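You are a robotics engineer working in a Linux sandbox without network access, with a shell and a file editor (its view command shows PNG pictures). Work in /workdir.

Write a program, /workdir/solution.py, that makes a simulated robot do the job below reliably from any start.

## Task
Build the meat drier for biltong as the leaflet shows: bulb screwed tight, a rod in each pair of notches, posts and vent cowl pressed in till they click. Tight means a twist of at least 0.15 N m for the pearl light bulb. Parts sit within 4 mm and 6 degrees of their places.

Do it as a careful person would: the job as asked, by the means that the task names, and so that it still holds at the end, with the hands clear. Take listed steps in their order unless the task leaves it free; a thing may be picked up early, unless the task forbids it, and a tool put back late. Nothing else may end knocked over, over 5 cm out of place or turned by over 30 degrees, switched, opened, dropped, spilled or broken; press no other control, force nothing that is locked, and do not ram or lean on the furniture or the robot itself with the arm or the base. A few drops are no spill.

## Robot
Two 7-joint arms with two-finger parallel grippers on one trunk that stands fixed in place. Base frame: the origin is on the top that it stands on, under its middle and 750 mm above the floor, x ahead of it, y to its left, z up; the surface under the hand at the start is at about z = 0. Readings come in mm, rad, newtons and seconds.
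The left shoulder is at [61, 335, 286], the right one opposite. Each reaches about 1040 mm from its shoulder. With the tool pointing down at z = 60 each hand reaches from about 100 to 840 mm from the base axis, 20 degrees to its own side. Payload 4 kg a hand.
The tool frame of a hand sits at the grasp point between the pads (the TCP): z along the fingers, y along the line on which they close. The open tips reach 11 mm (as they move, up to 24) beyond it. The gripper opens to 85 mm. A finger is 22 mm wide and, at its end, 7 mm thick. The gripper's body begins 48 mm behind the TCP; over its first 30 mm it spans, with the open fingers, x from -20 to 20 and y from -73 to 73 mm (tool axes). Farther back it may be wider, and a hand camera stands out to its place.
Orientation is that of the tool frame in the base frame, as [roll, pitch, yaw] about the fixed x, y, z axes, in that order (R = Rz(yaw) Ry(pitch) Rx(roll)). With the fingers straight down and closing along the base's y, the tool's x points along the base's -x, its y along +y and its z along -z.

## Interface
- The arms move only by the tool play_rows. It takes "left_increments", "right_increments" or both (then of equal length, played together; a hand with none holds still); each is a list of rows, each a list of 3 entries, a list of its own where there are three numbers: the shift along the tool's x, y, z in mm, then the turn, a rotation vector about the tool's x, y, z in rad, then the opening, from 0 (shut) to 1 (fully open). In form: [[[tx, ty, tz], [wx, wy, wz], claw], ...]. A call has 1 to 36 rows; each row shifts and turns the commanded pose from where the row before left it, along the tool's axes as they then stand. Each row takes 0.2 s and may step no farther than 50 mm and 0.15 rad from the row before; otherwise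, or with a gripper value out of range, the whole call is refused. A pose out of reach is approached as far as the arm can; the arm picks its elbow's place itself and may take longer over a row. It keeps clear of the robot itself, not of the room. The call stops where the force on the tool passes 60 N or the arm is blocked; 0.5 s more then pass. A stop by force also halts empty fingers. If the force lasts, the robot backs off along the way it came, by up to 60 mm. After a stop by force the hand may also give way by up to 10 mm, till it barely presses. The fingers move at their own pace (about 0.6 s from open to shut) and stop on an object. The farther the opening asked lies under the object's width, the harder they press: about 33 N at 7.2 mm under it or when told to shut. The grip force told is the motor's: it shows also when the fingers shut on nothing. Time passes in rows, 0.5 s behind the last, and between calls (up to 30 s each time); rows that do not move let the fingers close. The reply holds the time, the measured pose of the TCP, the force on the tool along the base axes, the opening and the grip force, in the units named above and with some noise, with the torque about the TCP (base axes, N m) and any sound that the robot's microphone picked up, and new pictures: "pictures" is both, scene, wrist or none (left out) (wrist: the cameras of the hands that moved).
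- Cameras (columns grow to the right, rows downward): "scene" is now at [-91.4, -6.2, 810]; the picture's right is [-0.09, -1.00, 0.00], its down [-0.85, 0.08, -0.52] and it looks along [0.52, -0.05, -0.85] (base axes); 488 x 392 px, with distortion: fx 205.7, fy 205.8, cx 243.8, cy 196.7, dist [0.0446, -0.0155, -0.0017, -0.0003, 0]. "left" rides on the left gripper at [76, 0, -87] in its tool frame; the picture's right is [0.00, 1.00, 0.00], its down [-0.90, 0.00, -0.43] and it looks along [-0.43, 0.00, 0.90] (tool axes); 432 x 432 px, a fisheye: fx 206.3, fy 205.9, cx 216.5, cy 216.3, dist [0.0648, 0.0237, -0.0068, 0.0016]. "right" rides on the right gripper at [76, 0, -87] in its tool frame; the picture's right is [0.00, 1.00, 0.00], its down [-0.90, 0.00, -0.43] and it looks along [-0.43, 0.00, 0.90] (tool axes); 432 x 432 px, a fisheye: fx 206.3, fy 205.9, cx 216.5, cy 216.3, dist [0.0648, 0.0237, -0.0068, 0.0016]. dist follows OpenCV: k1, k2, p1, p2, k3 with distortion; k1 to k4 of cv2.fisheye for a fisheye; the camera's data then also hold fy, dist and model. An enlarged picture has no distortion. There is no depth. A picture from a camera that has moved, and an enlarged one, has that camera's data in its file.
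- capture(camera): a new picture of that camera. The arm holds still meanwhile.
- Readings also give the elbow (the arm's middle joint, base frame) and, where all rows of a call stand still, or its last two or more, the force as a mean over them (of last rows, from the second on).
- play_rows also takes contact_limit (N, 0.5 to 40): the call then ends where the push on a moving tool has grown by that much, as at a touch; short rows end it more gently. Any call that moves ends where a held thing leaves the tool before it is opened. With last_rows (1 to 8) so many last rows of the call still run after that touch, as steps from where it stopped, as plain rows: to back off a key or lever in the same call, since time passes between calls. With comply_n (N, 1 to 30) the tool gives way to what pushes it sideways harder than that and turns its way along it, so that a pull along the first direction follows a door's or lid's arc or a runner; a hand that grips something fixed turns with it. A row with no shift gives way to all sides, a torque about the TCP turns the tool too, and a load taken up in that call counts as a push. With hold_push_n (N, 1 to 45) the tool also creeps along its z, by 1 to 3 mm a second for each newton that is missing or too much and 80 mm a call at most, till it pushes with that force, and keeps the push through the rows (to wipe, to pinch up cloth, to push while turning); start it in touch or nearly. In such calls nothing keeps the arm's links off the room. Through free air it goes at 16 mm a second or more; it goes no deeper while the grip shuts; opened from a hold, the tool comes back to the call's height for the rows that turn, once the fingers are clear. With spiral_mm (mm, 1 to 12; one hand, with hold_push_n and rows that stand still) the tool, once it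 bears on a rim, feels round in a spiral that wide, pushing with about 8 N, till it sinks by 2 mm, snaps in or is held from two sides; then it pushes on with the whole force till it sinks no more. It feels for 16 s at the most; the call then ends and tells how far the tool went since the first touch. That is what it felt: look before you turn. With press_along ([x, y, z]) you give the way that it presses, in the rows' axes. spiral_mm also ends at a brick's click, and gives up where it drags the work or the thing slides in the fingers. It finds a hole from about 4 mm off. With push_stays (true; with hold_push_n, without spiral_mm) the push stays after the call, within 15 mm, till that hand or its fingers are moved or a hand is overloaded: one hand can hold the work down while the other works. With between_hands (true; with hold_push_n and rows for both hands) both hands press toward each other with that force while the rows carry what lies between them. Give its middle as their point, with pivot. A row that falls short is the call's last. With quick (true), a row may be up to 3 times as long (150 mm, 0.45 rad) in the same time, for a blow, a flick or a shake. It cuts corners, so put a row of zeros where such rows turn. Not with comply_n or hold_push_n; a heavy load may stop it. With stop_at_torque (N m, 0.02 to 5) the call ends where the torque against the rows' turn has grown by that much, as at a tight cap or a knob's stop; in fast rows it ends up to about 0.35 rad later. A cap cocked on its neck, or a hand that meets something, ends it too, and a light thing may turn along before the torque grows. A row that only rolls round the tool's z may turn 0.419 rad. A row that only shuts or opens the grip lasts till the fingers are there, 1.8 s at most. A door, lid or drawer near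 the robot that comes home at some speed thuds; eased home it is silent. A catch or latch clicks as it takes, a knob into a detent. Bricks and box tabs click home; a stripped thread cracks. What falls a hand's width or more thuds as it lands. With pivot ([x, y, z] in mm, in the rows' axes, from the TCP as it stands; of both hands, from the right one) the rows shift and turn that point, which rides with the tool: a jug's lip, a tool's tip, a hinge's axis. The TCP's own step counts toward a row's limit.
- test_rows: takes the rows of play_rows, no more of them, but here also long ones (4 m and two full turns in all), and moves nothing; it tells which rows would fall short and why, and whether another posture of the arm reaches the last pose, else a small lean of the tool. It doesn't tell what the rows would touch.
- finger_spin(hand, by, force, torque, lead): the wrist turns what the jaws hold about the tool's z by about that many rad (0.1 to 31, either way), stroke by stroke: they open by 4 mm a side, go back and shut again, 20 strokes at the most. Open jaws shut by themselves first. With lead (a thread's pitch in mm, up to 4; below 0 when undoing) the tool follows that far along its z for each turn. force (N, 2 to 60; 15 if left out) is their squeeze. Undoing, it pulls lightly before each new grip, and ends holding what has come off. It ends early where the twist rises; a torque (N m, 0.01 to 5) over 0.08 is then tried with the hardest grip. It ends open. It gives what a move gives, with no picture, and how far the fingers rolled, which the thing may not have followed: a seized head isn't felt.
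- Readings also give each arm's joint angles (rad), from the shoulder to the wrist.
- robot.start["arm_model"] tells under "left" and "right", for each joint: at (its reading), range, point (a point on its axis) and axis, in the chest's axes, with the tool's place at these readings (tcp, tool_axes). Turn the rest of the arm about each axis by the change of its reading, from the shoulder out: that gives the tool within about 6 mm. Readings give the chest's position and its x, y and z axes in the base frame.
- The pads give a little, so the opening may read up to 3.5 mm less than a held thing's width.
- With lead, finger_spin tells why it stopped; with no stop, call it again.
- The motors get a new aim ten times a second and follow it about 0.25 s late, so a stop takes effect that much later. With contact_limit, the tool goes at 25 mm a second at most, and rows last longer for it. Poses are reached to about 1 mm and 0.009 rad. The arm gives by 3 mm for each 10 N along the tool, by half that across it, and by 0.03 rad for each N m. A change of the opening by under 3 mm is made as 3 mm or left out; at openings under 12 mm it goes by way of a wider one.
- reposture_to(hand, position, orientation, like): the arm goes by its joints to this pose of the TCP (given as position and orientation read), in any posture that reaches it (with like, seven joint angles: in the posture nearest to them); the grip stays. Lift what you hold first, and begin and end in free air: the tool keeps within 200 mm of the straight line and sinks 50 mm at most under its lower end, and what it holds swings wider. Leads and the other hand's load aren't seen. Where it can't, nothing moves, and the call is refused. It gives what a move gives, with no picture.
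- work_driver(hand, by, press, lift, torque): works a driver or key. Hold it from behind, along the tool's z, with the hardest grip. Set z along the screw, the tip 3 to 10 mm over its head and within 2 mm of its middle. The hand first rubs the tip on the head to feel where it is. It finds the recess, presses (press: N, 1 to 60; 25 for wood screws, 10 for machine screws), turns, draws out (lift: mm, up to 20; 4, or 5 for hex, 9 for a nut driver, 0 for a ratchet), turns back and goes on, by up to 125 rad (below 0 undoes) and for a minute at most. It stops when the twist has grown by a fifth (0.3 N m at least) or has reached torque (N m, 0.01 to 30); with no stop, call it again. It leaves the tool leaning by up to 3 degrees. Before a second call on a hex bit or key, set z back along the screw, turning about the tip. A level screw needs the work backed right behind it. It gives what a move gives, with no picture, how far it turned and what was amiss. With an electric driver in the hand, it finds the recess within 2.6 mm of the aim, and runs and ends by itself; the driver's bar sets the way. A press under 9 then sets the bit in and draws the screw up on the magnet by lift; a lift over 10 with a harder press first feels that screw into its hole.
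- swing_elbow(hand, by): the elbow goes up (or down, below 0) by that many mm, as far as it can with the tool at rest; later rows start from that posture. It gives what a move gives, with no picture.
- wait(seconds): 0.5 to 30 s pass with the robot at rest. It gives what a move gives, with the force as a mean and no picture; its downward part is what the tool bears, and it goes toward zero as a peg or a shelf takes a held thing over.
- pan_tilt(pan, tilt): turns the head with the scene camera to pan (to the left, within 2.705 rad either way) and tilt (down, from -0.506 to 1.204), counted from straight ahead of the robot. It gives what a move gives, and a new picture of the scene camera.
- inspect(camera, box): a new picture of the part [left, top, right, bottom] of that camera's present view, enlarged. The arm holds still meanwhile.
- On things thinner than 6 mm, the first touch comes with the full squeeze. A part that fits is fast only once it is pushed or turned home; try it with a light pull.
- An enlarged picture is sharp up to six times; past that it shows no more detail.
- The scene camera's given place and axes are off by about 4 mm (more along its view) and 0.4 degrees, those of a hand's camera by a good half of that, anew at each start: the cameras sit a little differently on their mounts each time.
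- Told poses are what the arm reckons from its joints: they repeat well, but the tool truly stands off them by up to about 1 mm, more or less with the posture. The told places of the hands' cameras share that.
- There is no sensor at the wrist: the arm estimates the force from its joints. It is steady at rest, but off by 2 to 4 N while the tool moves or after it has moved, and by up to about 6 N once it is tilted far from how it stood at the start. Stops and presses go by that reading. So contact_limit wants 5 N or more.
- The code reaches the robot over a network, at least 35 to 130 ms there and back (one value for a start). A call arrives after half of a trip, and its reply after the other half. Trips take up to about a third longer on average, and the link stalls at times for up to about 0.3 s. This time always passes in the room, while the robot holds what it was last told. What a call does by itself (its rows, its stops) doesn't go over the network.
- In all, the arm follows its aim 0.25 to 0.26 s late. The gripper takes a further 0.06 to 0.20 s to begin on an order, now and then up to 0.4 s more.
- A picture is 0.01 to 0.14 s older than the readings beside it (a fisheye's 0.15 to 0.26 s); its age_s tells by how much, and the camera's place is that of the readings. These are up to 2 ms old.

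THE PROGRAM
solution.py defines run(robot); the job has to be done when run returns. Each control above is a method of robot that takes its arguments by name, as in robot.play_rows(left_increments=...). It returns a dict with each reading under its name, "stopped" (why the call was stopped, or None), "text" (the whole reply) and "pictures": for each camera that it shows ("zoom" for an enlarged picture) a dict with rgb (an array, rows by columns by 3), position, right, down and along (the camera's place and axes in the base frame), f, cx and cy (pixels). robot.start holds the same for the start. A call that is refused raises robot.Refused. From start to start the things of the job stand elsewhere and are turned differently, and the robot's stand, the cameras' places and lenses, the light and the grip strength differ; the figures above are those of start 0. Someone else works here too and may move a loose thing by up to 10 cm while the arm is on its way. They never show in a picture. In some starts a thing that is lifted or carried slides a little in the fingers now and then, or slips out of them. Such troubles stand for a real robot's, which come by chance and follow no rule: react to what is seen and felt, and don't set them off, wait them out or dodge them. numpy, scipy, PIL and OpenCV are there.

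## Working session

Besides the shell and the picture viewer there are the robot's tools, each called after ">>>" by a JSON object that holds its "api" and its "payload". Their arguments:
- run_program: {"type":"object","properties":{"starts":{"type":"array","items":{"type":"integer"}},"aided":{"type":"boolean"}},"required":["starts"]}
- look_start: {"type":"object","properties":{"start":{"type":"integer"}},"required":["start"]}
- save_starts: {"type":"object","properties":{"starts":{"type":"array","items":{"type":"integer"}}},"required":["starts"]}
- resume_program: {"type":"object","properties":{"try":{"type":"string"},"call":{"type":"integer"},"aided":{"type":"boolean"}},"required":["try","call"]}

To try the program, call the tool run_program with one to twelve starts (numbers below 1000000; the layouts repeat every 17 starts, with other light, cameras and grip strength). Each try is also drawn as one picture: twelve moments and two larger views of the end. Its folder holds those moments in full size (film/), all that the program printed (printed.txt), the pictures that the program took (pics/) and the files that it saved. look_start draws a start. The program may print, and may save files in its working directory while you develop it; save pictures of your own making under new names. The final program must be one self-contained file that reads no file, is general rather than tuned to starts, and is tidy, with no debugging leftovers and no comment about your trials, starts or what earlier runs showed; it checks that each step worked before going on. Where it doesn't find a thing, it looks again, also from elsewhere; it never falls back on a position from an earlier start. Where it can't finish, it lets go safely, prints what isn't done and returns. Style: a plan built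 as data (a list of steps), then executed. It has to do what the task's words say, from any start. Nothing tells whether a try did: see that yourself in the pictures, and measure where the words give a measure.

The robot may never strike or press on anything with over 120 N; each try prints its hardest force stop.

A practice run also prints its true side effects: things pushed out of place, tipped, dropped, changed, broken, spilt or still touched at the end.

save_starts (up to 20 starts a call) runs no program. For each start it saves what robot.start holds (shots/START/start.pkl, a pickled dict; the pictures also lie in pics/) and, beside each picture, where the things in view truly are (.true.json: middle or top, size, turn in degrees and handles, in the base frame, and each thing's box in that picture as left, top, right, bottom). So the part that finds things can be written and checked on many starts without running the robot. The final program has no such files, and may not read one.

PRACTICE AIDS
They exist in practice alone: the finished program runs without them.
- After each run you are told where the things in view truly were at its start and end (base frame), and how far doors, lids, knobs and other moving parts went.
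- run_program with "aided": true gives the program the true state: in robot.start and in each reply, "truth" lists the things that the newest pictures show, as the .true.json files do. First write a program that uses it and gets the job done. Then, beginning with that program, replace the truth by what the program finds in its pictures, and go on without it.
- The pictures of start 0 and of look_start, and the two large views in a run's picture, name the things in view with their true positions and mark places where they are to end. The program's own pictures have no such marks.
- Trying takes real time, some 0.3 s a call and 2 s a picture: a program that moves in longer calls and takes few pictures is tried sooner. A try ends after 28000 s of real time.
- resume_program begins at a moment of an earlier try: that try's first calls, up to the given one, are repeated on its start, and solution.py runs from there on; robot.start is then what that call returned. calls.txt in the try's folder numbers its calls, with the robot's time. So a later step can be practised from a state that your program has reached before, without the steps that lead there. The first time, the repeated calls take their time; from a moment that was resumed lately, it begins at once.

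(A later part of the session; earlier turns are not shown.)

```bash
cd /workdir && sed -n 45,125p src/b_shapes.py; cat src/c_kinds.py src/d_relief.py src/e_mover.py
```

```text
    return np.concatenate([cut, np.broadcast_to(facing, (len(cut), 1, 3))], axis=1)


class Shape:
    """What shows of a thing: the outline of its convex hulls, its marks, and the colour at some spots."""

    def __init__(self, hulls=(), marks=(), colour=None, spots=()):
        self.hulls, self.colour, self.spots = hulls, colour, np.array(spots, float)
        self.marks = np.concatenate(marks) if marks else np.zeros((0, 3, 3))
        points = np.vstack([*hulls, self.marks[:, 0]])
        self.middle = (points.min(0) + points.max(0)) / 2
        self.radius = np.linalg.norm(points - self.middle, axis=1).max()

    def lines(self, eye):
        """The short pieces of edge that show from a point."""
        shown = [self.marks[np.einsum('ij,ij->i', eye - self.marks[:, 0], self.marks[:, 2]) >= 0, :2]]
        axes = turn(swing(Z, self.middle - eye + 1e-6))[:3, :3]

        def flat(points):
            local = (points - eye) @ axes
            return (1000 * local[:, :2] / np.maximum(local[:, 2:], 1)).astype(np.float32)

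        rims = [hull[cv2.convexHull(flat(hull), returnPoints=False)[:, 0]] for hull in self.hulls]
        for rim in rims:
            cut = pieces(rim, np.roll(rim, -1, 0))
            for other in (flat(r) for r in rims if r is not rim):
                cut = cut[[cv2.pointPolygonTest(other, p, False) < 0 for p in flat(cut.mean(1)).tolist()]]
            shown.append(cut)
        return np.concatenate(shown)

    def sample(self, picture, pose, count):
        """Points spread evenly along the edges in a picture, their normals there, and the length shown in px."""
        cut = self.lines(apply(inverse(pose), picture.eye))
        cut = cut[picture.shows(apply(pose, cut.mean(1)))]
        run = np.diff(picture.project(apply(pose, cut)), axis=1)[:, 0]
        length = np.linalg.norm(run, axis=1)
        total = length.sum()
        if total < 12:
            return None
        along = (np.arange(count) + .5) * total / count
        index = np.searchsorted(np.cumsum(length), along)
        part = 1 - (np.cumsum(length)[index] - along) / length[index]
        points = cut[index, 0] + (cut[index, 1] - cut[index, 0]) * part[:, None]
        return points, unit(run[index]) @ np.array([[0., 1], [-1, 0]]), total


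def hand_boxes(width):
    """The hand at an opening, as boxes (pose, half sizes) in the tool frame."""
    def link(a, b, half_x, half_thick):
        (ya, za), (yb, zb) = a, b
        pose = moved(turn(X * np.degrees(np.arctan2(ya - yb, zb - za))), (0, (ya + yb) / 2, (za + zb) / 2))
        return pose, np.array([half_x, half_thick, np.hypot(ya - yb, za - zb) / 2])

    half, tip = width / 2, finger_tip(width)
    elbow = np.interp(width, (0, 40, 85), (56, 62, 63)), np.interp(width, (0, 40, 85), (-61, -73, -87))
    boxes = [(shift(0, 0, -63), np.array([20, 30, 15])), (shift(0, 0, -108), np.array([37, 42, 32])),
             (shift(76, 0, -100) @ turn(Y * -25), np.array([18, 20, 14])),
             (shift(56, 0, -153), np.array([15, 47, 14])), (shift(-43, 0, -102), np.array([12, 21, 17]))]
    for side in (1, -1):
        for a, b, half_x, half_thick in (((half + 3.6, tip), (half + 3.6, tip - 38), 11, 3.6),
                                         ((half + 6, tip - 22), (half + 26, tip - 52), 13, 6),
                                         ((half + 26, tip - 47), elbow, 13, 6),
                                         ((half + 8, tip - 40), (14, -77), 19.5, 6.5)):
            boxes.append(link((side * a[0], a[1]), (side * b[0], b[1]), half_x, half_thick))
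    return boxes


def finger_tip(width):
    """How far the finger tips reach beyond the TCP at an opening."""
    return np.sqrt(57.5 ** 2 - (width / 2 - 5.7) ** 2) - 33


@cache
def hand_points(width):
    boxes = hand_boxes(width) + [(shift(40, 0, -125), np.array([40, 20, 12]))]
    return np.vstack([apply(pose, block(-half, half, 7 if half[1] < 7 else 16)) for pose, half in boxes]
                     + [circle(48, z, 16) for z in range(-140, -340, -25)])


# The board's and the base's frames lie in the middle of their top faces, the bulb's in the middle of its
# globe, the rod's in its middle, and those of all other parts in the middle of their undersides.
# ---------------------------------------------------------------- the things on the table

@dataclass(eq=False)
class Kind:
    """What is known of a kind of thing, in its own frame."""
    name: str
    shape: Shape
    body: np.ndarray            # points all over it
    sure: float                 # the quality of match from which it counts as seen
    solid: tuple = None         # the corners of a box inside it that hides what is behind
    token: Shape = None         # a bit of it that looks the same however it is turned on the table
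    rests: list = field(default_factory=lambda: [np.eye(4)])    # its poses when it rests on a level top
    alike: list = field(default_factory=lambda: [np.eye(4)])    # the turns that leave it the same
    grasps: list = ()           # tool poses that hold it, the best first; that one also serves to press or screw it
    width: float = 0            # its width between the fingers
    gap: float = 0              # how far the fingers open round it

    @property
    def round(self):
        return len(self.alike) > 4


@dataclass(eq=False)
class Thing:
    kind: Kind
    pose: np.ndarray
    seat: np.ndarray = None     # its pose in the base's frame once it is built in
    hidden: bool = False        # whether the hand's camera has missed it just before a grasp at this place

    @property
    def middle(self):
        return apply(self.pose, self.kind.shape.middle)


def grasp(centre, back, pitch=0., roll=0.):
    """The tool's pose with the pads round a centre that lies some way ahead of the TCP."""
    return shift(*centre) @ turn(Z * roll) @ turn(Y * (180 + pitch)) @ shift(0, 0, -back)


def both_ways(step, most):
    return [side * value for value in np.arange(step, most + 1, step) for side in (1, -1)]


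def turns(count):
    return [turn(Z * 360 * k / count) for k in range(count)]


def tipped(degrees, height):
    return shift(0, 0, height) @ turn(Y * degrees)


def slab(half_x, half_y, low, high, x=0, y=0):
    return block((x - half_x, y - half_y, low), (x + half_x, y + half_y, high), 3)


def revolved(profile):
    """Points all over the surface that a profile sweeps."""
    points = lathe(profile, 2.5)
    return np.vstack([points, apply(turn(Z * 4.5), points)])


def panel_kind(name, shape, half, sure, solid):
    return Kind(name, shape, slab(half, 1.5, 0, PANEL_HEIGHT), sure, solid, alike=turns(2), width=3, gap=18,
                rests=[turn(X * lean) for lean in (0, 7, 14, 22)],
                grasps=[grasp((0, 0, PANEL_HEIGHT - depth), 0) for depth in (33, 20, 5)])


TALLEST = 275
BOARD_KIND = Kind('board', BOARD, np.vstack([slab(*BOARD_HALF, 0, 0)] + [slab(a, b, top, top, x, y)
                                                                         for x, y, a, b, top in BLOCKS]), .3)
LEAFLET_KIND = Kind('leaflet', LEAFLET, np.vstack([lattice(spread(-210, 210, 3), [y], [z]) for y, z in zip(
    np.r_[spread(-75, 76, 2.5), spread(76, 120, 2.5)], np.r_[spread(4, 265, 261 / 61), [265] * 19])]), .55)
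RING_KIND = Kind('ring', RING, revolved([(20.3, 0), (20.3, 14.5), (15, 14.5)]), .6, token=RING, alike=turns(24))
BASE_KIND = Kind('base', BASE, np.vstack([slab(*BASE_HALF, 0, 0), revolved([(24, 0), (24, 10), (19, 28), (0, 28)])]),
                 .45, ((-110, -80, -28), (110, 80, -1)), HOLDER, [shift(0, 0, BASE_THICK)], turns(2))
BULB_KIND = Kind('bulb', BULB, revolved(GLASS + CAP), .5, token=BALL, alike=turns(24), width=45, gap=60,
                 rests=[tipped(80, 22.5), tipped(0, 47.5)],
                 grasps=[grasp((0, 0, 0), 2)] + [grasp((0, 0, 0), back, pitch) @ turn(Z * twist) for back in (7, 14)
                                                 for twist in (0, 25, -25) for pitch in both_ways(12, 120)])
GUARD_KIND = Kind('guard', GUARD_SHAPE, revolved(GUARD), .45, ((-27, -27, 0), (27, 27, 91)), alike=turns(24),
                  width=56.6, gap=76, rests=[tipped(0, 0), tipped(90, 28.3)],
                  grasps=[grasp((0, 0, 78), 0)] + [grasp((0, 0, 70), 4, pitch) for pitch in both_ways(15, 90)])
POST_KIND = Kind('post', POST, slab(10, 10, 0, POST_LENGTH), .3, ((-9, -9, 0), (9, 9, 212)), alike=turns(4),
                 width=20, gap=40, rests=[tipped(0, 0), tipped(10, 2), tipped(20, 3), tipped(90, 10)],
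                 grasps=[grasp((0, 0, POST_LENGTH - 42), 0)]
                 + [grasp((0, 0, POST_LENGTH - 45), 18, pitch) for pitch in (15, -15, 30, -30)]
                 + [grasp((0, 0, z), 24, -pitch) for z in (175, 145, 115) for pitch in (45, 52, 60, 70, 90)]
                 + [grasp((0, 0, z), 24, -90) for z in (85, 55, 30)])
END_KIND = panel_kind('end panel', END_PANEL, 55, .3, ((-55, -1, 0), (55, 1, 174)))
PANE_KIND = panel_kind('pane', PANE, 85, .15, None)
ROD_KIND = Kind('rod', ROD, revolved([(4, -102), (4, 102)])[::3], .35, width=8, gap=18, rests=[tipped(90, 4)],
                alike=[a @ b for a in turns(24) for b in (np.eye(4), turn(X * 180))],
                grasps=[grasp((0, 0, along), back, 90) for along in (0, 35, -35) for back in (13, 21.5)])
LID_KIND = Kind('lid', LID, np.vstack([slab(*BASE_HALF, 0, 16.6), revolved([(27, 17), (27, 33), (0, 33)])]), .45,
                ((-110, -80, 1), (110, 80, 15)), COLLAR, alike=turns(2), width=54, gap=74,
                grasps=[grasp((0, 0, 25), 13.5, pitch, roll) for pitch in (0, 10, -10) for roll in range(0, 180, 30)])
COWL_KIND = Kind('cowl', COWL, revolved(COWL_STEM + COWL_HEAD), .5, alike=turns(24), width=56, gap=76,
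                 rests=[tipped(0, 0), tipped(25, 3)],
                 grasps=[grasp((0, 0, 15.5), 17)] + [grasp((0, 0, 15.5), 12, pitch) for pitch in both_ways(10, 60)])

# What the board's stands, racks and cradles are made to hold, in the board's frame.
STOCK = ([(POST_KIND, shift(*place)) for place in STANDS] + [(END_KIND, upright((*place, 0), 90)) for place in END_RACKS]
         + [(PANE_KIND, upright((*place, 0), 90)) for place in PANE_RACKS]
         + [(ROD_KIND, shift(*place) @ tipped(90, 16)) for place in CRADLES])


def levelled(kind, pose):
    """The pose of a round thing that is tipped or a post that lies, rolled about its axis so that its y is level."""
    if len(kind.alike) < 4 or abs(pose[2, 2]) > (.995 if kind.round else .5):
        return pose
    y = unit(np.cross(Z, pose[:3, 2]))
    return frame(pose[:3, 3], np.column_stack([np.cross(y, pose[:3, 2]), y, pose[:3, 2]]))


def nearest_alike(kind, pose, other):
    """The pose that is the same as pose for this kind and the least turned from other."""
    return max((pose @ same for same in kind.alike), key=lambda p: np.trace(p[:3, :3].T @ other[:3, :3]))


def offset(kind, pose, goal):
    """How far a thing's middle is off a goal, as a vector, and by how much its axis is tipped."""
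    goal = nearest_alike(kind, goal, pose)
    return apply(pose, kind.shape.middle) - apply(goal, kind.shape.middle), angle(pose[:3, 2], goal[:3, 2])
# ---------------------------------------------------------------- room to move

MAST = np.vstack([revolved([(0, z), (50, z)]) + X * -z / 9 for z in range(60, 800, 100)])


class Relief:
    """The height of everything on the table, on a grid, with things widened by each of some margins."""
    CELL, CORNER, SIZE = 2, np.array([-700, -1400]), np.array([1100, 1300])
    MARGINS = {2: np.inf, 5: 3, 9: 1, 15: .3}       # with what it costs to come that near

    def __init__(self, things, least=0):
        points = np.vstack([MAST] + [apply(thing.pose, thing.kind.body) for thing in things])
        points = points[np.argsort(points[:, 2])]
        height = np.zeros(self.SIZE, np.float32)
        height[tuple(self.cells(points).T)] = points[:, 2]
        height = cv2.morphologyEx(np.maximum(height, least), cv2.MORPH_CLOSE, np.ones((3, 3)))
        self.grown = {margin: cv2.dilate(height, cv2.getStructuringElement(cv2.MORPH_ELLIPSE, (margin | 1,) * 2))
                      for margin in self.MARGINS}

    def cells(self, points):
        return np.clip(np.rint((points[..., :2] - self.CORNER) / self.CELL).astype(int), 0, self.SIZE - 1)

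    def height(self, points, margin=2):
        return self.grown[margin][tuple(self.cells(points).T)]

    def gap(self, points, margin):
        """How far the points stay above everything."""
        return (points[:, 2] - self.height(points, margin)).min()

    def crowding(self, points):
        cells = tuple(self.cells(points).T)
        return next((cost for margin, cost in self.MARGINS.items()
                     if (points[:, 2] - self.grown[margin][cells]).min() < 1.2), 0)

    def clearings(self, board, away):
        """The roomiest spots on the board, other than the one at a point."""
        places = apply(board, lattice(*(spread(40 - half, half - 40, 6) for half in BOARD_HALF), [0]))
        free = abs(self.grown[2] - board[2, 3]) < 2
        room = ndimage.distance_transform_edt(free)[tuple(self.cells(places).T)]
        spots = [away]
        for _ in range(3):
            room[np.linalg.norm((places - spots[-1])[:, :2], axis=1) < 50] = 0
            spots.append(places[room.argmax()])
        return spots[1:]

    def floor(self, cloud, first, count, margin):
        """How low the origin of a cloud of points can go, on a grid of four cells that begins at a point."""
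        cloud = cloud[np.argsort(cloud[:, 2])]
        steps, lowest = np.unique(np.rint(cloud[:, :2] / (2 * self.CELL)).astype(int), axis=0, return_index=True)
        floor = np.full(count, -np.inf, np.float32)
        for (i, j), z in zip(2 * steps + self.cells(first), cloud[lowest, 2].tolist()):
            np.maximum(floor, self.grown[margin][i:i + 4 * count[0]:4, j:j + 4 * count[1]:4] - z, out=floor)
        return floor


def route(arm, relief, board, cloud, goal, clearance, loaded):
    """The legs of a free way for a cloud of points in the tool frame, from where the arm is to a goal.

    A load is kept low, the empty hand high, and both over the board. The hand turns at one place on the way.
    A leg ends after each climb."""
    step, ends, start = 4 * relief.CELL, (arm.aim, goal), arm.aim[:3, 3]
    low = np.floor((np.minimum(start, goal[:3, 3]) - 180 - start)[:2] / step)
    count = (np.ceil((np.maximum(start, goal[:3, 3]) + 180 - start)[:2] / step) - low + 1).astype(int)
    places = lattice(*(start[k] + step * (low[k] + np.arange(count[k])) for k in (0, 1)), [0])
    attitudes = [p[:3, :3] for p in [arm.aim] + arm.between(arm.aim, goal, np.inf, 6)]
    clouds = cloud @ attitudes[0].T, cloud @ attitudes[-1].T, np.vstack([cloud @ a.T for a in attitudes])
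    levels = np.array([relief.floor(c, places[0], count, 9 if loaded else 15) + clearance for c in clouds])
    lowest = levels[:2].min((1, 2))
    if not loaded:
        lowest = [np.minimum(arm.ceiling(places, end), max(start[2], goal[2, 3])).reshape(count) for end in ends]
        levels = np.maximum(levels, np.minimum(*lowest))

    outside = np.maximum(abs(apply(inverse(board), places)[:, :2]) - BOARD_HALF + 50, 0).max(1).reshape(count)
    prices = []
    for level, least, end in zip(levels, lowest, ends):
        wrists = places + Z * level.reshape(-1, 1) + arm.wrist(end) - end[:3, 3]
        prices.append(1 + outside / 25 + abs(level - least) / 25 + 200 * ~arm.spans(wrists).reshape(count)
                      + np.minimum(ndimage.maximum_filter(level, 5) - level, 60) / 30)
    prices, heights = np.ravel(prices), levels[:2].ravel()
    nodes = np.arange(prices.size).reshape(2, *count)
    pairs = [(nodes[:, 1:], nodes[:, :-1], step), (nodes[..., 1:], nodes[..., :-1], step),
             (nodes[:, 1:, 1:], nodes[:, :-1, :-1], step * 2 ** .5),
             (nodes[:, 1:, :-1], nodes[:, :-1, 1:], step * 2 ** .5), (nodes[0], nodes[1], 10)]
    weights = [(prices[a] + prices[b]) / 2 * (length + abs(heights[a] - heights[b]) / 2) for a, b, length in pairs]
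    weights[-1] += 8 * (levels[2] - levels[:2].max(0))
    links = tuple(np.concatenate([pair[k].ravel() for pair in pairs]) for k in (0, 1))
    graph = sparse.csr_matrix((np.concatenate([w.ravel() for w in weights]), links), (prices.size,) * 2)
    first, last = (nodes[k][tuple((np.rint((end[:2, 3] - start[:2]) / step) - low).astype(int))]
                   for k, end in enumerate(ends))
    onward = dijkstra(graph, directed=False, indices=last, return_predecessors=True)[1]
    path = [first]
    while path[-1] != last:
        path.append(onward[path[-1]])
    layers, spots = np.divmod(path, len(places))
    heights = heights[path]
    turning = np.flatnonzero(np.diff(layers))
    heights[turning] = heights[turning + 1] = levels[2].ravel()[spots[turning]]
    heights = np.maximum(heights[:-1], heights[1:])
    for index in np.flatnonzero(heights[3:] > heights[:-3] + 6)[::-1]:
        heights[index] = heights[index:index + 2].max()
    if not loaded:
        heights = np.minimum(np.maximum.accumulate(np.maximum(heights, start[2])),
                             np.maximum.accumulate(np.maximum(heights, goal[2, 3])[::-1])[::-1])

    legs, begin, z = [[]], 0, start[2]
    while begin < len(heights):
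        end = begin + 1
        while end < len(heights) and layers[end + 1] == layers[end] == layers[begin] \
                and np.ptp(heights[begin:end + 1]) < 10:
            end += 1
        level = heights[begin:end].max()
        line = places[spots[begin:end + 1], None, :2].astype(np.float32)
        line = np.vstack([line[0], cv2.approxPolyDP(line, 4, False)[1:-1, 0], line[-1]])
        legs[-1].append(frame((*line[0], level), ends[layers[begin]][:3, :3]))
        if level > z + 10:
            legs.append([])
        legs[-1] += [frame((*xy, level), ends[layers[end]][:3, :3]) for xy in line[1:]]
        begin, z = end, level
    legs[-1] += [frame((*goal[:2, 3], max(z, goal[2, 3])), goal[:3, :3]), goal]
    return legs
# ---------------------------------------------------------------- moving among the things

class Mover:
    """Moves the right hand, and what it holds, among the things that are known."""

    def __init__(self, robot):
        self.robot, self.arm = robot, Arm(robot, 'right')
        self.things, self.board, self.base = [], None, None
        self.unseen = TALLEST       # the height up to which things may stand that have not been found yet
        self.held, self.grip, self.first_grip, self.grip_width, self.source = None, None, None, 0, None

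    def get_ready(self):
        """Puts the left arm out of the way and the right one high, elbow up, beside the scene camera's view."""
        left = Arm(self.robot, 'left')
        for arm in (left, self.arm):
            arm.go(moved(arm.aim, Z * (390 - arm.aim[2, 3])))
        left.reposture(hand_pose((330, 520, 390), -20))
        self.arm.reposture(hand_pose((420, -250, 400), -135))

    def relief(self, without=None):
        return Relief([thing for thing in self.things if thing not in (without, self.held)], self.unseen)

    def move(self, *goals, **options):
        """Moves through the goals; returns whether a touch ended the move."""
        stopped = self.arm.go(*goals, **options)
        if self.held:
            self.held.pose = self.arm.pose @ self.grip
            if self.arm.width < self.arm.opening + 1.2 or 'left the tool' in str(stopped):
                lost, self.held = self.held, None
                raise Trouble(f'the {lost.kind.name} slipped out of the fingers')
            if self.arm.width < self.grip_width - 1.5:
                self.grip_width = self.arm.width
                raise Trouble(f'the {self.held.kind.name} hangs by the finger tips')
        if stopped and not {'contact_limit', 'hold_push_n'} & set(options):
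            raise Trouble(f'the arm was stopped: {stopped}')
        return bool(stopped)

    def travel(self, goal):
        """Takes the empty hand to a pose."""
        relief, cloud = self.relief(), hand_points(round(self.arm.opening))
        way = [goal]
        if any(relief.gap(apply(pose, cloud), 15) < 12 for pose in self.arm.between(self.arm.aim, goal, 12, 5)):
            way = sum(route(self.arm, relief, self.board.pose, cloud, goal, 15, False), [])
        self.move(*way, step=40, arc=8, rest=4)
        if abs(self.arm.reply['right_joint angles'][2]) > 1 and goal[2, 3] > 380:
            with suppress(self.robot.Refused):
                self.arm.reposture(goal)
                self.move(rest=3)

    def room(self, relief, pose, opening):
        """What it costs to have the hand at a pose: infinite where it can't be."""
        if pose[2, 2] > -.25 or not self.arm.reaches(pose):
            return np.inf
        wrist, elbow = self.arm.wrist(pose), self.arm.elbow(pose)
        forearm = (wrist + spread(0, .8, .1)[:, None, None] * (elbow - wrist) + circle(40, -50, 8)).reshape(-1, 3)
        return relief.crowding(np.vstack([apply(pose, hand_points(round(opening))), forearm]))
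```

```bash
cd /workdir && cat src/f_seeker.py src/h_plan.py
```

```text
# ---------------------------------------------------------------- looking for the things

class Seeker(Mover):
    """Takes pictures and finds the things in them."""

    def __init__(self, robot):
        super().__init__(robot)
        self.lenses = {camera: Picture(robot.start['pictures'][camera], np.zeros(6)) for camera in ('scene', 'right')}
        self.hand_camera = inverse(self.arm.pose) @ self.lenses['right'].told

    def take(self, points=None, camera='right'):
        """A new picture, enlarged to the part that holds the points."""
        arm, lens = self.arm, self.lenses[camera]
        self.lenses['right'].told = arm.pose @ self.hand_camera
        pixels = np.array([(0, 0), lens.size]) if points is None else lens.project(points)
        low, high = np.clip([pixels.min(0) - 5, pixels.max(0) + 5], 0, lens.size)
        half = max(*(high - low), 64) / 2
        if half < 150:
            middle = np.clip((low + high) / 2, half, lens.size - half)
            box = np.rint(np.r_[middle - half, middle + half]).astype(int).tolist()
            data = self.robot.inspect(camera=camera, box=box)['pictures']['zoom']
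        else:
            data = self.robot.capture(camera=camera)['pictures'][camera]
        boxes = [(arm.pose @ pose, size) for pose, size in hand_boxes(np.clip(arm.width, 0, 85))]
        joints = arm.pose[:3, 3] - 140 * arm.pose[:3, 2], arm.wrist(arm.pose), arm.reply['right_elbow'], arm.shoulder
        for a, b in zip(joints, joints[1:]):
            boxes.append((moved(turn(swing(Z, b - a + 1e-6)), (a + b) / 2), np.array([45, 45, np.linalg.norm(b - a) / 2])))
        return Picture(data, lens.mount, boxes)

    def close_up(self, points, half):
        """An enlarged picture of that one of some points which is nearest to the hand's camera."""
        eye = apply(self.arm.pose, self.hand_camera[:3, 3])
        return self.take(points[np.linalg.norm(points - eye, axis=1).argmin()] + corners([-half] * 3, [half] * 3))

    def shade(self, pictures, thing):
        """Tells the pictures which other things may hide a thing."""
        solids = [(other.pose, np.array(other.kind.solid)) for other in self.things
                  if other.kind.solid and other is not thing]
        for picture in pictures:
            picture.boxes = picture.arm_boxes + [(pose @ shift(*ends.mean(0)), (ends[1] - ends[0]) / 2)
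                                                 for pose, ends in solids]

    def fit(self, thing, pictures, doubt, pose=None, pivot=None, shape=None):
        self.shade(pictures, thing)
        return locate(shape or thing.kind.shape, thing.pose if pose is None else pose, pictures, doubt, pivot)

    def view(self, target, distance, side=(0, 0, 0), yaw=None, thing=None):
        """Takes the hand's camera to where it sees a point from above, and from as far to one side as can be."""
        relief, arm, options = self.relief(), self.arm, []
        hiding = self.relief(without=thing)
        yaw = arm.split(arm.aim)[0] if yaw is None else yaw
        inward = unit((arm.shoulder - target) * (1, 1, 0))
        for bend, far in itertools.product((0, .25, .5, .9, -.4), (1, .8, 1.25, 1.6)):
            way = unit(Z + side + inward * bend)
            line = target + way * spread(.2, 1, .02)[:, None] * distance * far
            cost = 4 * abs(bend) + 4 * abs(np.log(far)) + 3 * (hiding.gap(line, 5) < 0)
            for turned, share in itertools.product(range(-180, 180, 30), (0, .5, 1)):
                lean = swing(Z, way) * share
                pose = hand_pose((0, 0, 0), yaw + turned, lean)
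                x, y, z = -way @ pose[:3, :3]
                askew = np.hypot(np.degrees(np.arctan2(x, z)) / 10, np.degrees(np.arctan2(y, z)) / 25)
                pose = moved(pose, line[-1] - apply(pose, self.hand_camera[:3, 3]))
                if askew < 2.2:
                    options.append((cost + askew ** 2 / 2 + np.linalg.norm(lean) / 30
                                    + abs(arm.split(pose)[0] - yaw) / 90, pose))
        for _, pose in sorted(options, key=lambda option: option[0]):
            if self.room(relief, pose, arm.opening) == 0 and relief.gap(apply(pose, hand_points(round(arm.opening))), 15) > 20:
                return self.travel(pose)
        raise Trouble('there is no place to look from')

    def views(self, target, radius, count, thing=None, first=90):
        """Pictures of what lies round a point, from some sides."""
        pictures = []
        for azimuth in self.arm.bearing(target) + first + np.arange(count) * 360 / count:
            self.view(target, max(250, 110 + 2 * radius), .36 * turn(Z * azimuth)[:3, 0], thing=thing)
            eye = apply(self.arm.pose, self.hand_camera[:3, 3])
            pictures.append(self.take(apply(moved(turn(swing(Z, eye - target)), target), circle(radius, 0))))
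        return pictures

    def survey(self, attempt=0):
        """Wide and enlarged pictures from along the whole board, with the hand turned anew at each attempt."""
        wide, enlarged = [], []
        yaw = (heading(self.board.pose) + 80) % 180 - 260 + (0, 70, -50)[attempt]
        for x in spread(-340, 340, 170):
            self.view(apply(self.board.pose, X * x), 470, yaw=yaw)
            wide.append(self.take())
            enlarged += [self.take(apply(self.board.pose, oblong(135, 130, 0, x * 1.08, y))) for y in (-100, 120)]
        return wide, enlarged

    def calibrate(self, pictures):
        """Works out how the hand's camera really sits on its mount, from views of the base."""
        mount = self.lenses['right'].mount
        pose = upright((*self.base.pose[:2, 3], BASE_LEVEL), heading(self.base.pose))

        def arrange(values):
            mount[:] = values[6:]
            return nudged(pose, values[:6])

        self.base.pose = solve(BASE_AND_HOLDER, pictures, arrange, (3, 3, .05, .02, .02, 1, 2, 2, 2, .3, .3, .3), 6)

    def sight_in(self):
        """Corrects the scene camera's pose so that it shows the things where the hand's camera has found them."""
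        self.travel(hand_pose((420, -420, 420), -135))
        things = [thing for thing in self.things if thing.kind in (BOARD_KIND, BASE_KIND, LID_KIND, END_KIND, POST_KIND)]
        marks = [t.kind.shape.marks @ t.pose[:3, :3].T + np.outer((1, 1, 0), t.pose[:3, 3]) for t in things]
        lines, mount = Shape(marks=marks), self.lenses['scene'].mount
        pictures = [self.take(np.vstack(part)[:, 0], 'scene') for part in (marks, marks[1:2], marks[2:3], marks[3:])]
        self.shade(pictures, None)
        seen, _ = locate(lines, np.eye(4), pictures[:1], (4, 4, 6, .4, .4, .4), pictures[0].pose)
        change = inverse(pictures[0].told) @ inverse(seen) @ pictures[0].pose

        def arrange(values):
            mount[:] = np.r_[change[:3, 3], turn_of(change)] + values
            return np.eye(4)

        solve(lines, pictures, arrange, (4, 4, 6, .4, .4, .4), 2.5)

    def candidates(self, thing, pictures, middle, half):
        """Poses that a thing may have in an oblong round a pose, for one way of resting after another."""
        kind = thing.kind
        step = max(3, (kind.token or kind.shape).radius / 22)
        places = apply(middle, lattice(*(spread(-h, h, step) for h in half), [0]))
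        places[:, 2] = Relief([other for other in self.things if other is not thing
                               and other.kind in (BOARD_KIND, BASE_KIND, LID_KIND)]).height(places)
        yaws = turns(round(np.clip(kind.shape.radius / 2.2, 16, 48)))
        for rest in kind.rests:
            self.shade(pictures, thing)
            attitudes = [rest] if kind.round and rest[2, 2] > .99 else [yaw @ rest for yaw in yaws]
            if not kind.token:
                yield scan(kind.shape, pictures, places, attitudes, 5, 30, max(2.5, step * .6))
                continue
            spots = scan(kind.token, pictures, places, [frame(rest[:3, 3])], 3, 30)
            found = [narrow(kind.token, spot, pictures, (3, 3, 3, 0, 0, 0))[:3, 3] for spot in spots]
            yield [max((frame(place, attitude[:3, :3]) for attitude in attitudes),
                       key=lambda pose: rate(kind.shape, pose, pictures, 2, count=60)[0])
                   for spot, place in zip(spots, found) if abs(place[2] - spot[2, 3]) < 13]

    def detect(self, thing, pictures, middle, half):
        """The poses at which pictures of an oblong round a pose seem to show a thing, the likeliest first."""
        kind, found = thing.kind, []
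        tilt = min(10, 300 / kind.shape.radius) if kind.grasps else 0
        for guesses in self.candidates(thing, pictures, middle, half):
            fits = [self.fit(thing, pictures, (4, 4, 3, tilt, tilt, 4), guess) for guess in guesses]
            found += [(match, pose) for pose, match in fits if match > kind.sure and self.possible(thing, pose)]
            if any(match > kind.sure + .2 for match, _ in found):
                break
        return [levelled(kind, pose) for _, pose in sorted(found, key=lambda f: -f[0])]

    def hovering(self, kind, pose):
        """How far a thing at a pose would be above the board or the table."""
        body = apply(pose, kind.body)
        on_board = np.all(abs(apply(inverse(self.board.pose), body)[:, :2]) < BOARD_HALF, axis=1)
        return (body[:, 2] - BOARD_THICK * on_board).min()

    def possible(self, thing, pose):
        """Whether a thing can be at a pose: not sunk into the board, and not where another one is."""
        middle = apply(pose, thing.kind.shape.middle)
        return self.hovering(thing.kind, pose) > -9 and not any(
            np.linalg.norm(other.middle - middle) < 12 for other in self.things
            if other is not thing and (other.seat is None or other.kind is thing.kind))

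    def confirm(self, thing, unsure=False):
        """Looks at a thing from two sides and refines its pose; returns whether it is there."""
        shape = thing.kind.shape
        self.pictures = self.views(thing.middle, shape.radius + 20, 2, thing)
        tilt = min(6, 200 / shape.radius)
        pose, match = self.fit(thing, self.pictures, (3, 3, 3 if unsure else .4, tilt, tilt, tilt))
        if unsure:
            lowered = moved(thing.pose, -Z * self.hovering(thing.kind, thing.pose))
            resting, other = self.fit(thing, self.pictures, (6, 6, .4, tilt, tilt, tilt), lowered)
            pose, match = (resting, other) if other > .94 * match else (pose, match)
        if match < thing.kind.sure or not self.possible(thing, pose):
            return False
        thing.pose = levelled(thing.kind, pose)
        return True

    def seek(self, thing):
        """Finds a thing that is not where it was, first nearby and then all over the board and round it."""
        near, thing.hidden = thing.middle * (1, 1, 0) + Z * 50, False
        for radius, count in ((140, 3), (260, 4), (None, 0), (None, 1)):
            if radius:
                pictures = self.views(near, min(radius + thing.kind.shape.radius / 2, 220), count, thing, 30)
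                found = self.detect(thing, pictures, frame(near), (radius, radius))
            else:
                found = self.detect(thing, sum(self.survey(count), []), self.board.pose, np.add(BOARD_HALF, 170))
            for thing.pose in found[:3]:
                if self.confirm(thing, True):
                    return
        raise Lost(f'the {thing.kind.name} is nowhere to be seen')

    def find_board(self):
        for yaw, y in ((-135, -250), (-45, -400), (-180, 0)):
            self.move(hand_pose((420, y, 400), yaw), rest=1)
            pose, match = board_in([self.take(camera='scene'), self.take()])
            if match > BOARD_KIND.sure:
                self.board = Thing(BOARD_KIND, pose)
                return self.things.append(self.board)
        raise Lost('the board is nowhere to be seen')

    def find(self, kind, pictures, beyond):
        """Adds a thing that lies on the board or up to some way beyond it."""
        thing = Thing(kind, self.board.pose)
        for attempt in range(3):
            pictures = sum(self.survey(attempt), []) if attempt else pictures
            found = self.detect(thing, pictures, self.board.pose, np.add(BOARD_HALF, beyond) + 60 * attempt)
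            if found:
                thing.pose = found[0]
                self.things.append(thing)
                return thing
        raise Lost(f'the {kind.name} is nowhere to be seen')

    def view_base(self, pictures, distance, sides):
        """Calibrates the hand's camera on some pictures and on new ones of the base; returns them all."""
        pictures = list(pictures)
        for side, yaw in sides:
            self.view(self.base.middle, distance, .45 * side, yaw + self.arm.bearing(self.base.middle))
            pictures.append(self.take(apply(self.base.pose, oblong(*np.add(BASE_HALF, 10), 0))))
        self.calibrate(pictures)
        return pictures

    def find_loose(self, wide, enlarged):
        """Adds the leaflet and the parts that may lie anywhere."""
        self.find(LEAFLET_KIND, wide, (160, 250))
        for kind, beyond in ((LID_KIND, 60), (GUARD_KIND, 60), (COWL_KIND, 130)):
            self.find(kind, wide + enlarged, beyond)
        bulb, ring = self.find(BULB_KIND, wide + enlarged, 130), Thing(RING_KIND, self.board.pose)
        under_bulb = [shift(*bulb.pose[:2, 3], BOARD_THICK)] if bulb.pose[2, 2] > .9 else []
        for ring.pose in (under_bulb or self.detect(ring, wide + enlarged, self.board.pose, BOARD_HALF))[:1]:
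            self.things.append(ring)

    def find_stock(self, pictures):
        """Adds the parts in the board's stands, racks and cradles, which also tell the board's two ends apart."""
        stocks = []
        for board in (self.board.pose, self.board.pose @ turn(Z * 180)):
            parts = [Thing(kind, board @ pose) for kind, pose in STOCK]
            found = [self.fit(part, pictures, (2, 2, 0, 1, 1, 1)) for part in parts]
            stocks.append((sum(match for _, match in found), board, parts, found))
        _, self.board.pose, parts, found = max(stocks, key=lambda stock: stock[0])
        for part, (pose, match) in zip(parts, found):
            part.pose = levelled(part.kind, pose) if match > part.kind.sure else part.pose
        self.things += parts

    def find_all(self):
        """Finds the board and everything on and round it, and calibrates the cameras; anew if the base is moved."""
        for _ in range(3):
            self.things, self.base, self.unseen, self.lenses['right'].mount[:] = [], None, TALLEST, 0
            self.find_board()
            wide, enlarged = self.survey()
            self.board.pose = self.fit(self.board, wide, (8, 8, 0, 0, 0, 1))[0]
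            self.base = self.find(BASE_KIND, wide + enlarged, 0)
            views = self.view_base(enlarged, 420, ((X, -120), (-X, -270), (Y, -200), (-Y, -50)))
            self.board.pose = self.fit(self.board, wide + enlarged, (3, 3, 0, 0, 0, .5))[0]
            self.find_loose(wide, enlarged)
            self.find_stock(enlarged)
            self.unseen = 0
            views = self.view_base(views, 200, ((X / 1.5, -60), (-X / 1.5, -240)))
            if min(quality(BASE, self.base.pose, [view]) for view in views[-6:]) > BASE_KIND.sure:
                return self.sight_in()
            self.travel(hand_pose((420, -250, 400), -135))
        raise Lost('the base does not show clearly')
# ---------------------------------------------------------------- the plan

PLAN = [
    Step('screw in the bulb', BULB_KIND, shift(0, 0, 55.5), 25, 14, BASE, 'screw'),
    Step('set the guard over the bulb', GUARD_KIND, shift(), 84, 8, BASE),
    *(Step(f'press in post {number}', POST_KIND, shift(x, y, -HOLE_DEPTH), HOLE_DEPTH + 6, 11, BASE, 'press')
      for number, (x, y) in enumerate(HOLES, 1)),
    *(Step(f'slide in end panel {number}', END_KIND, upright(90 * side, 90), 207, 15, FRAME, outside=side)
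      for number, side in enumerate((X, -X), 1)),
    *(Step(f'slide in clear pane {number}', PANE_KIND, frame(60 * side), 207, 30, FRAME, outside=side)
      for number, side in enumerate((Y, -Y), 1)),
    *(Step(f'lay rod {number} in its notches', ROD_KIND, shift(0, y) @ tipped(90, PANEL_HEIGHT - NOTCH_DEPTH + 4),
           30, 15, FRAME) for number, y in enumerate(NOTCHES, 1)),
    Step('set the lid on the posts', LID_KIND, shift(0, 0, LID_LEVEL), 15, 6, None),
    Step('press in the vent cowl', COWL_KIND, shift(0, 0, LID_LEVEL + 23), 16, 8, TOP, 'press'),
]


def run(robot):
    builder, steps = Builder(robot), list(PLAN)
    try:
        builder.get_ready()
        builder.find_all()
        while steps:
            builder.build(steps[0])
            print(f'Done: {steps.pop(0).words}')
    except (Trouble, Lost, robot.Refused) as problem:
        print(f'Stopped, because {problem}. Not done: {"; ".join(step.words for step in steps)}')
    with suppress(Trouble, robot.Refused):
        builder.clear_off()
```

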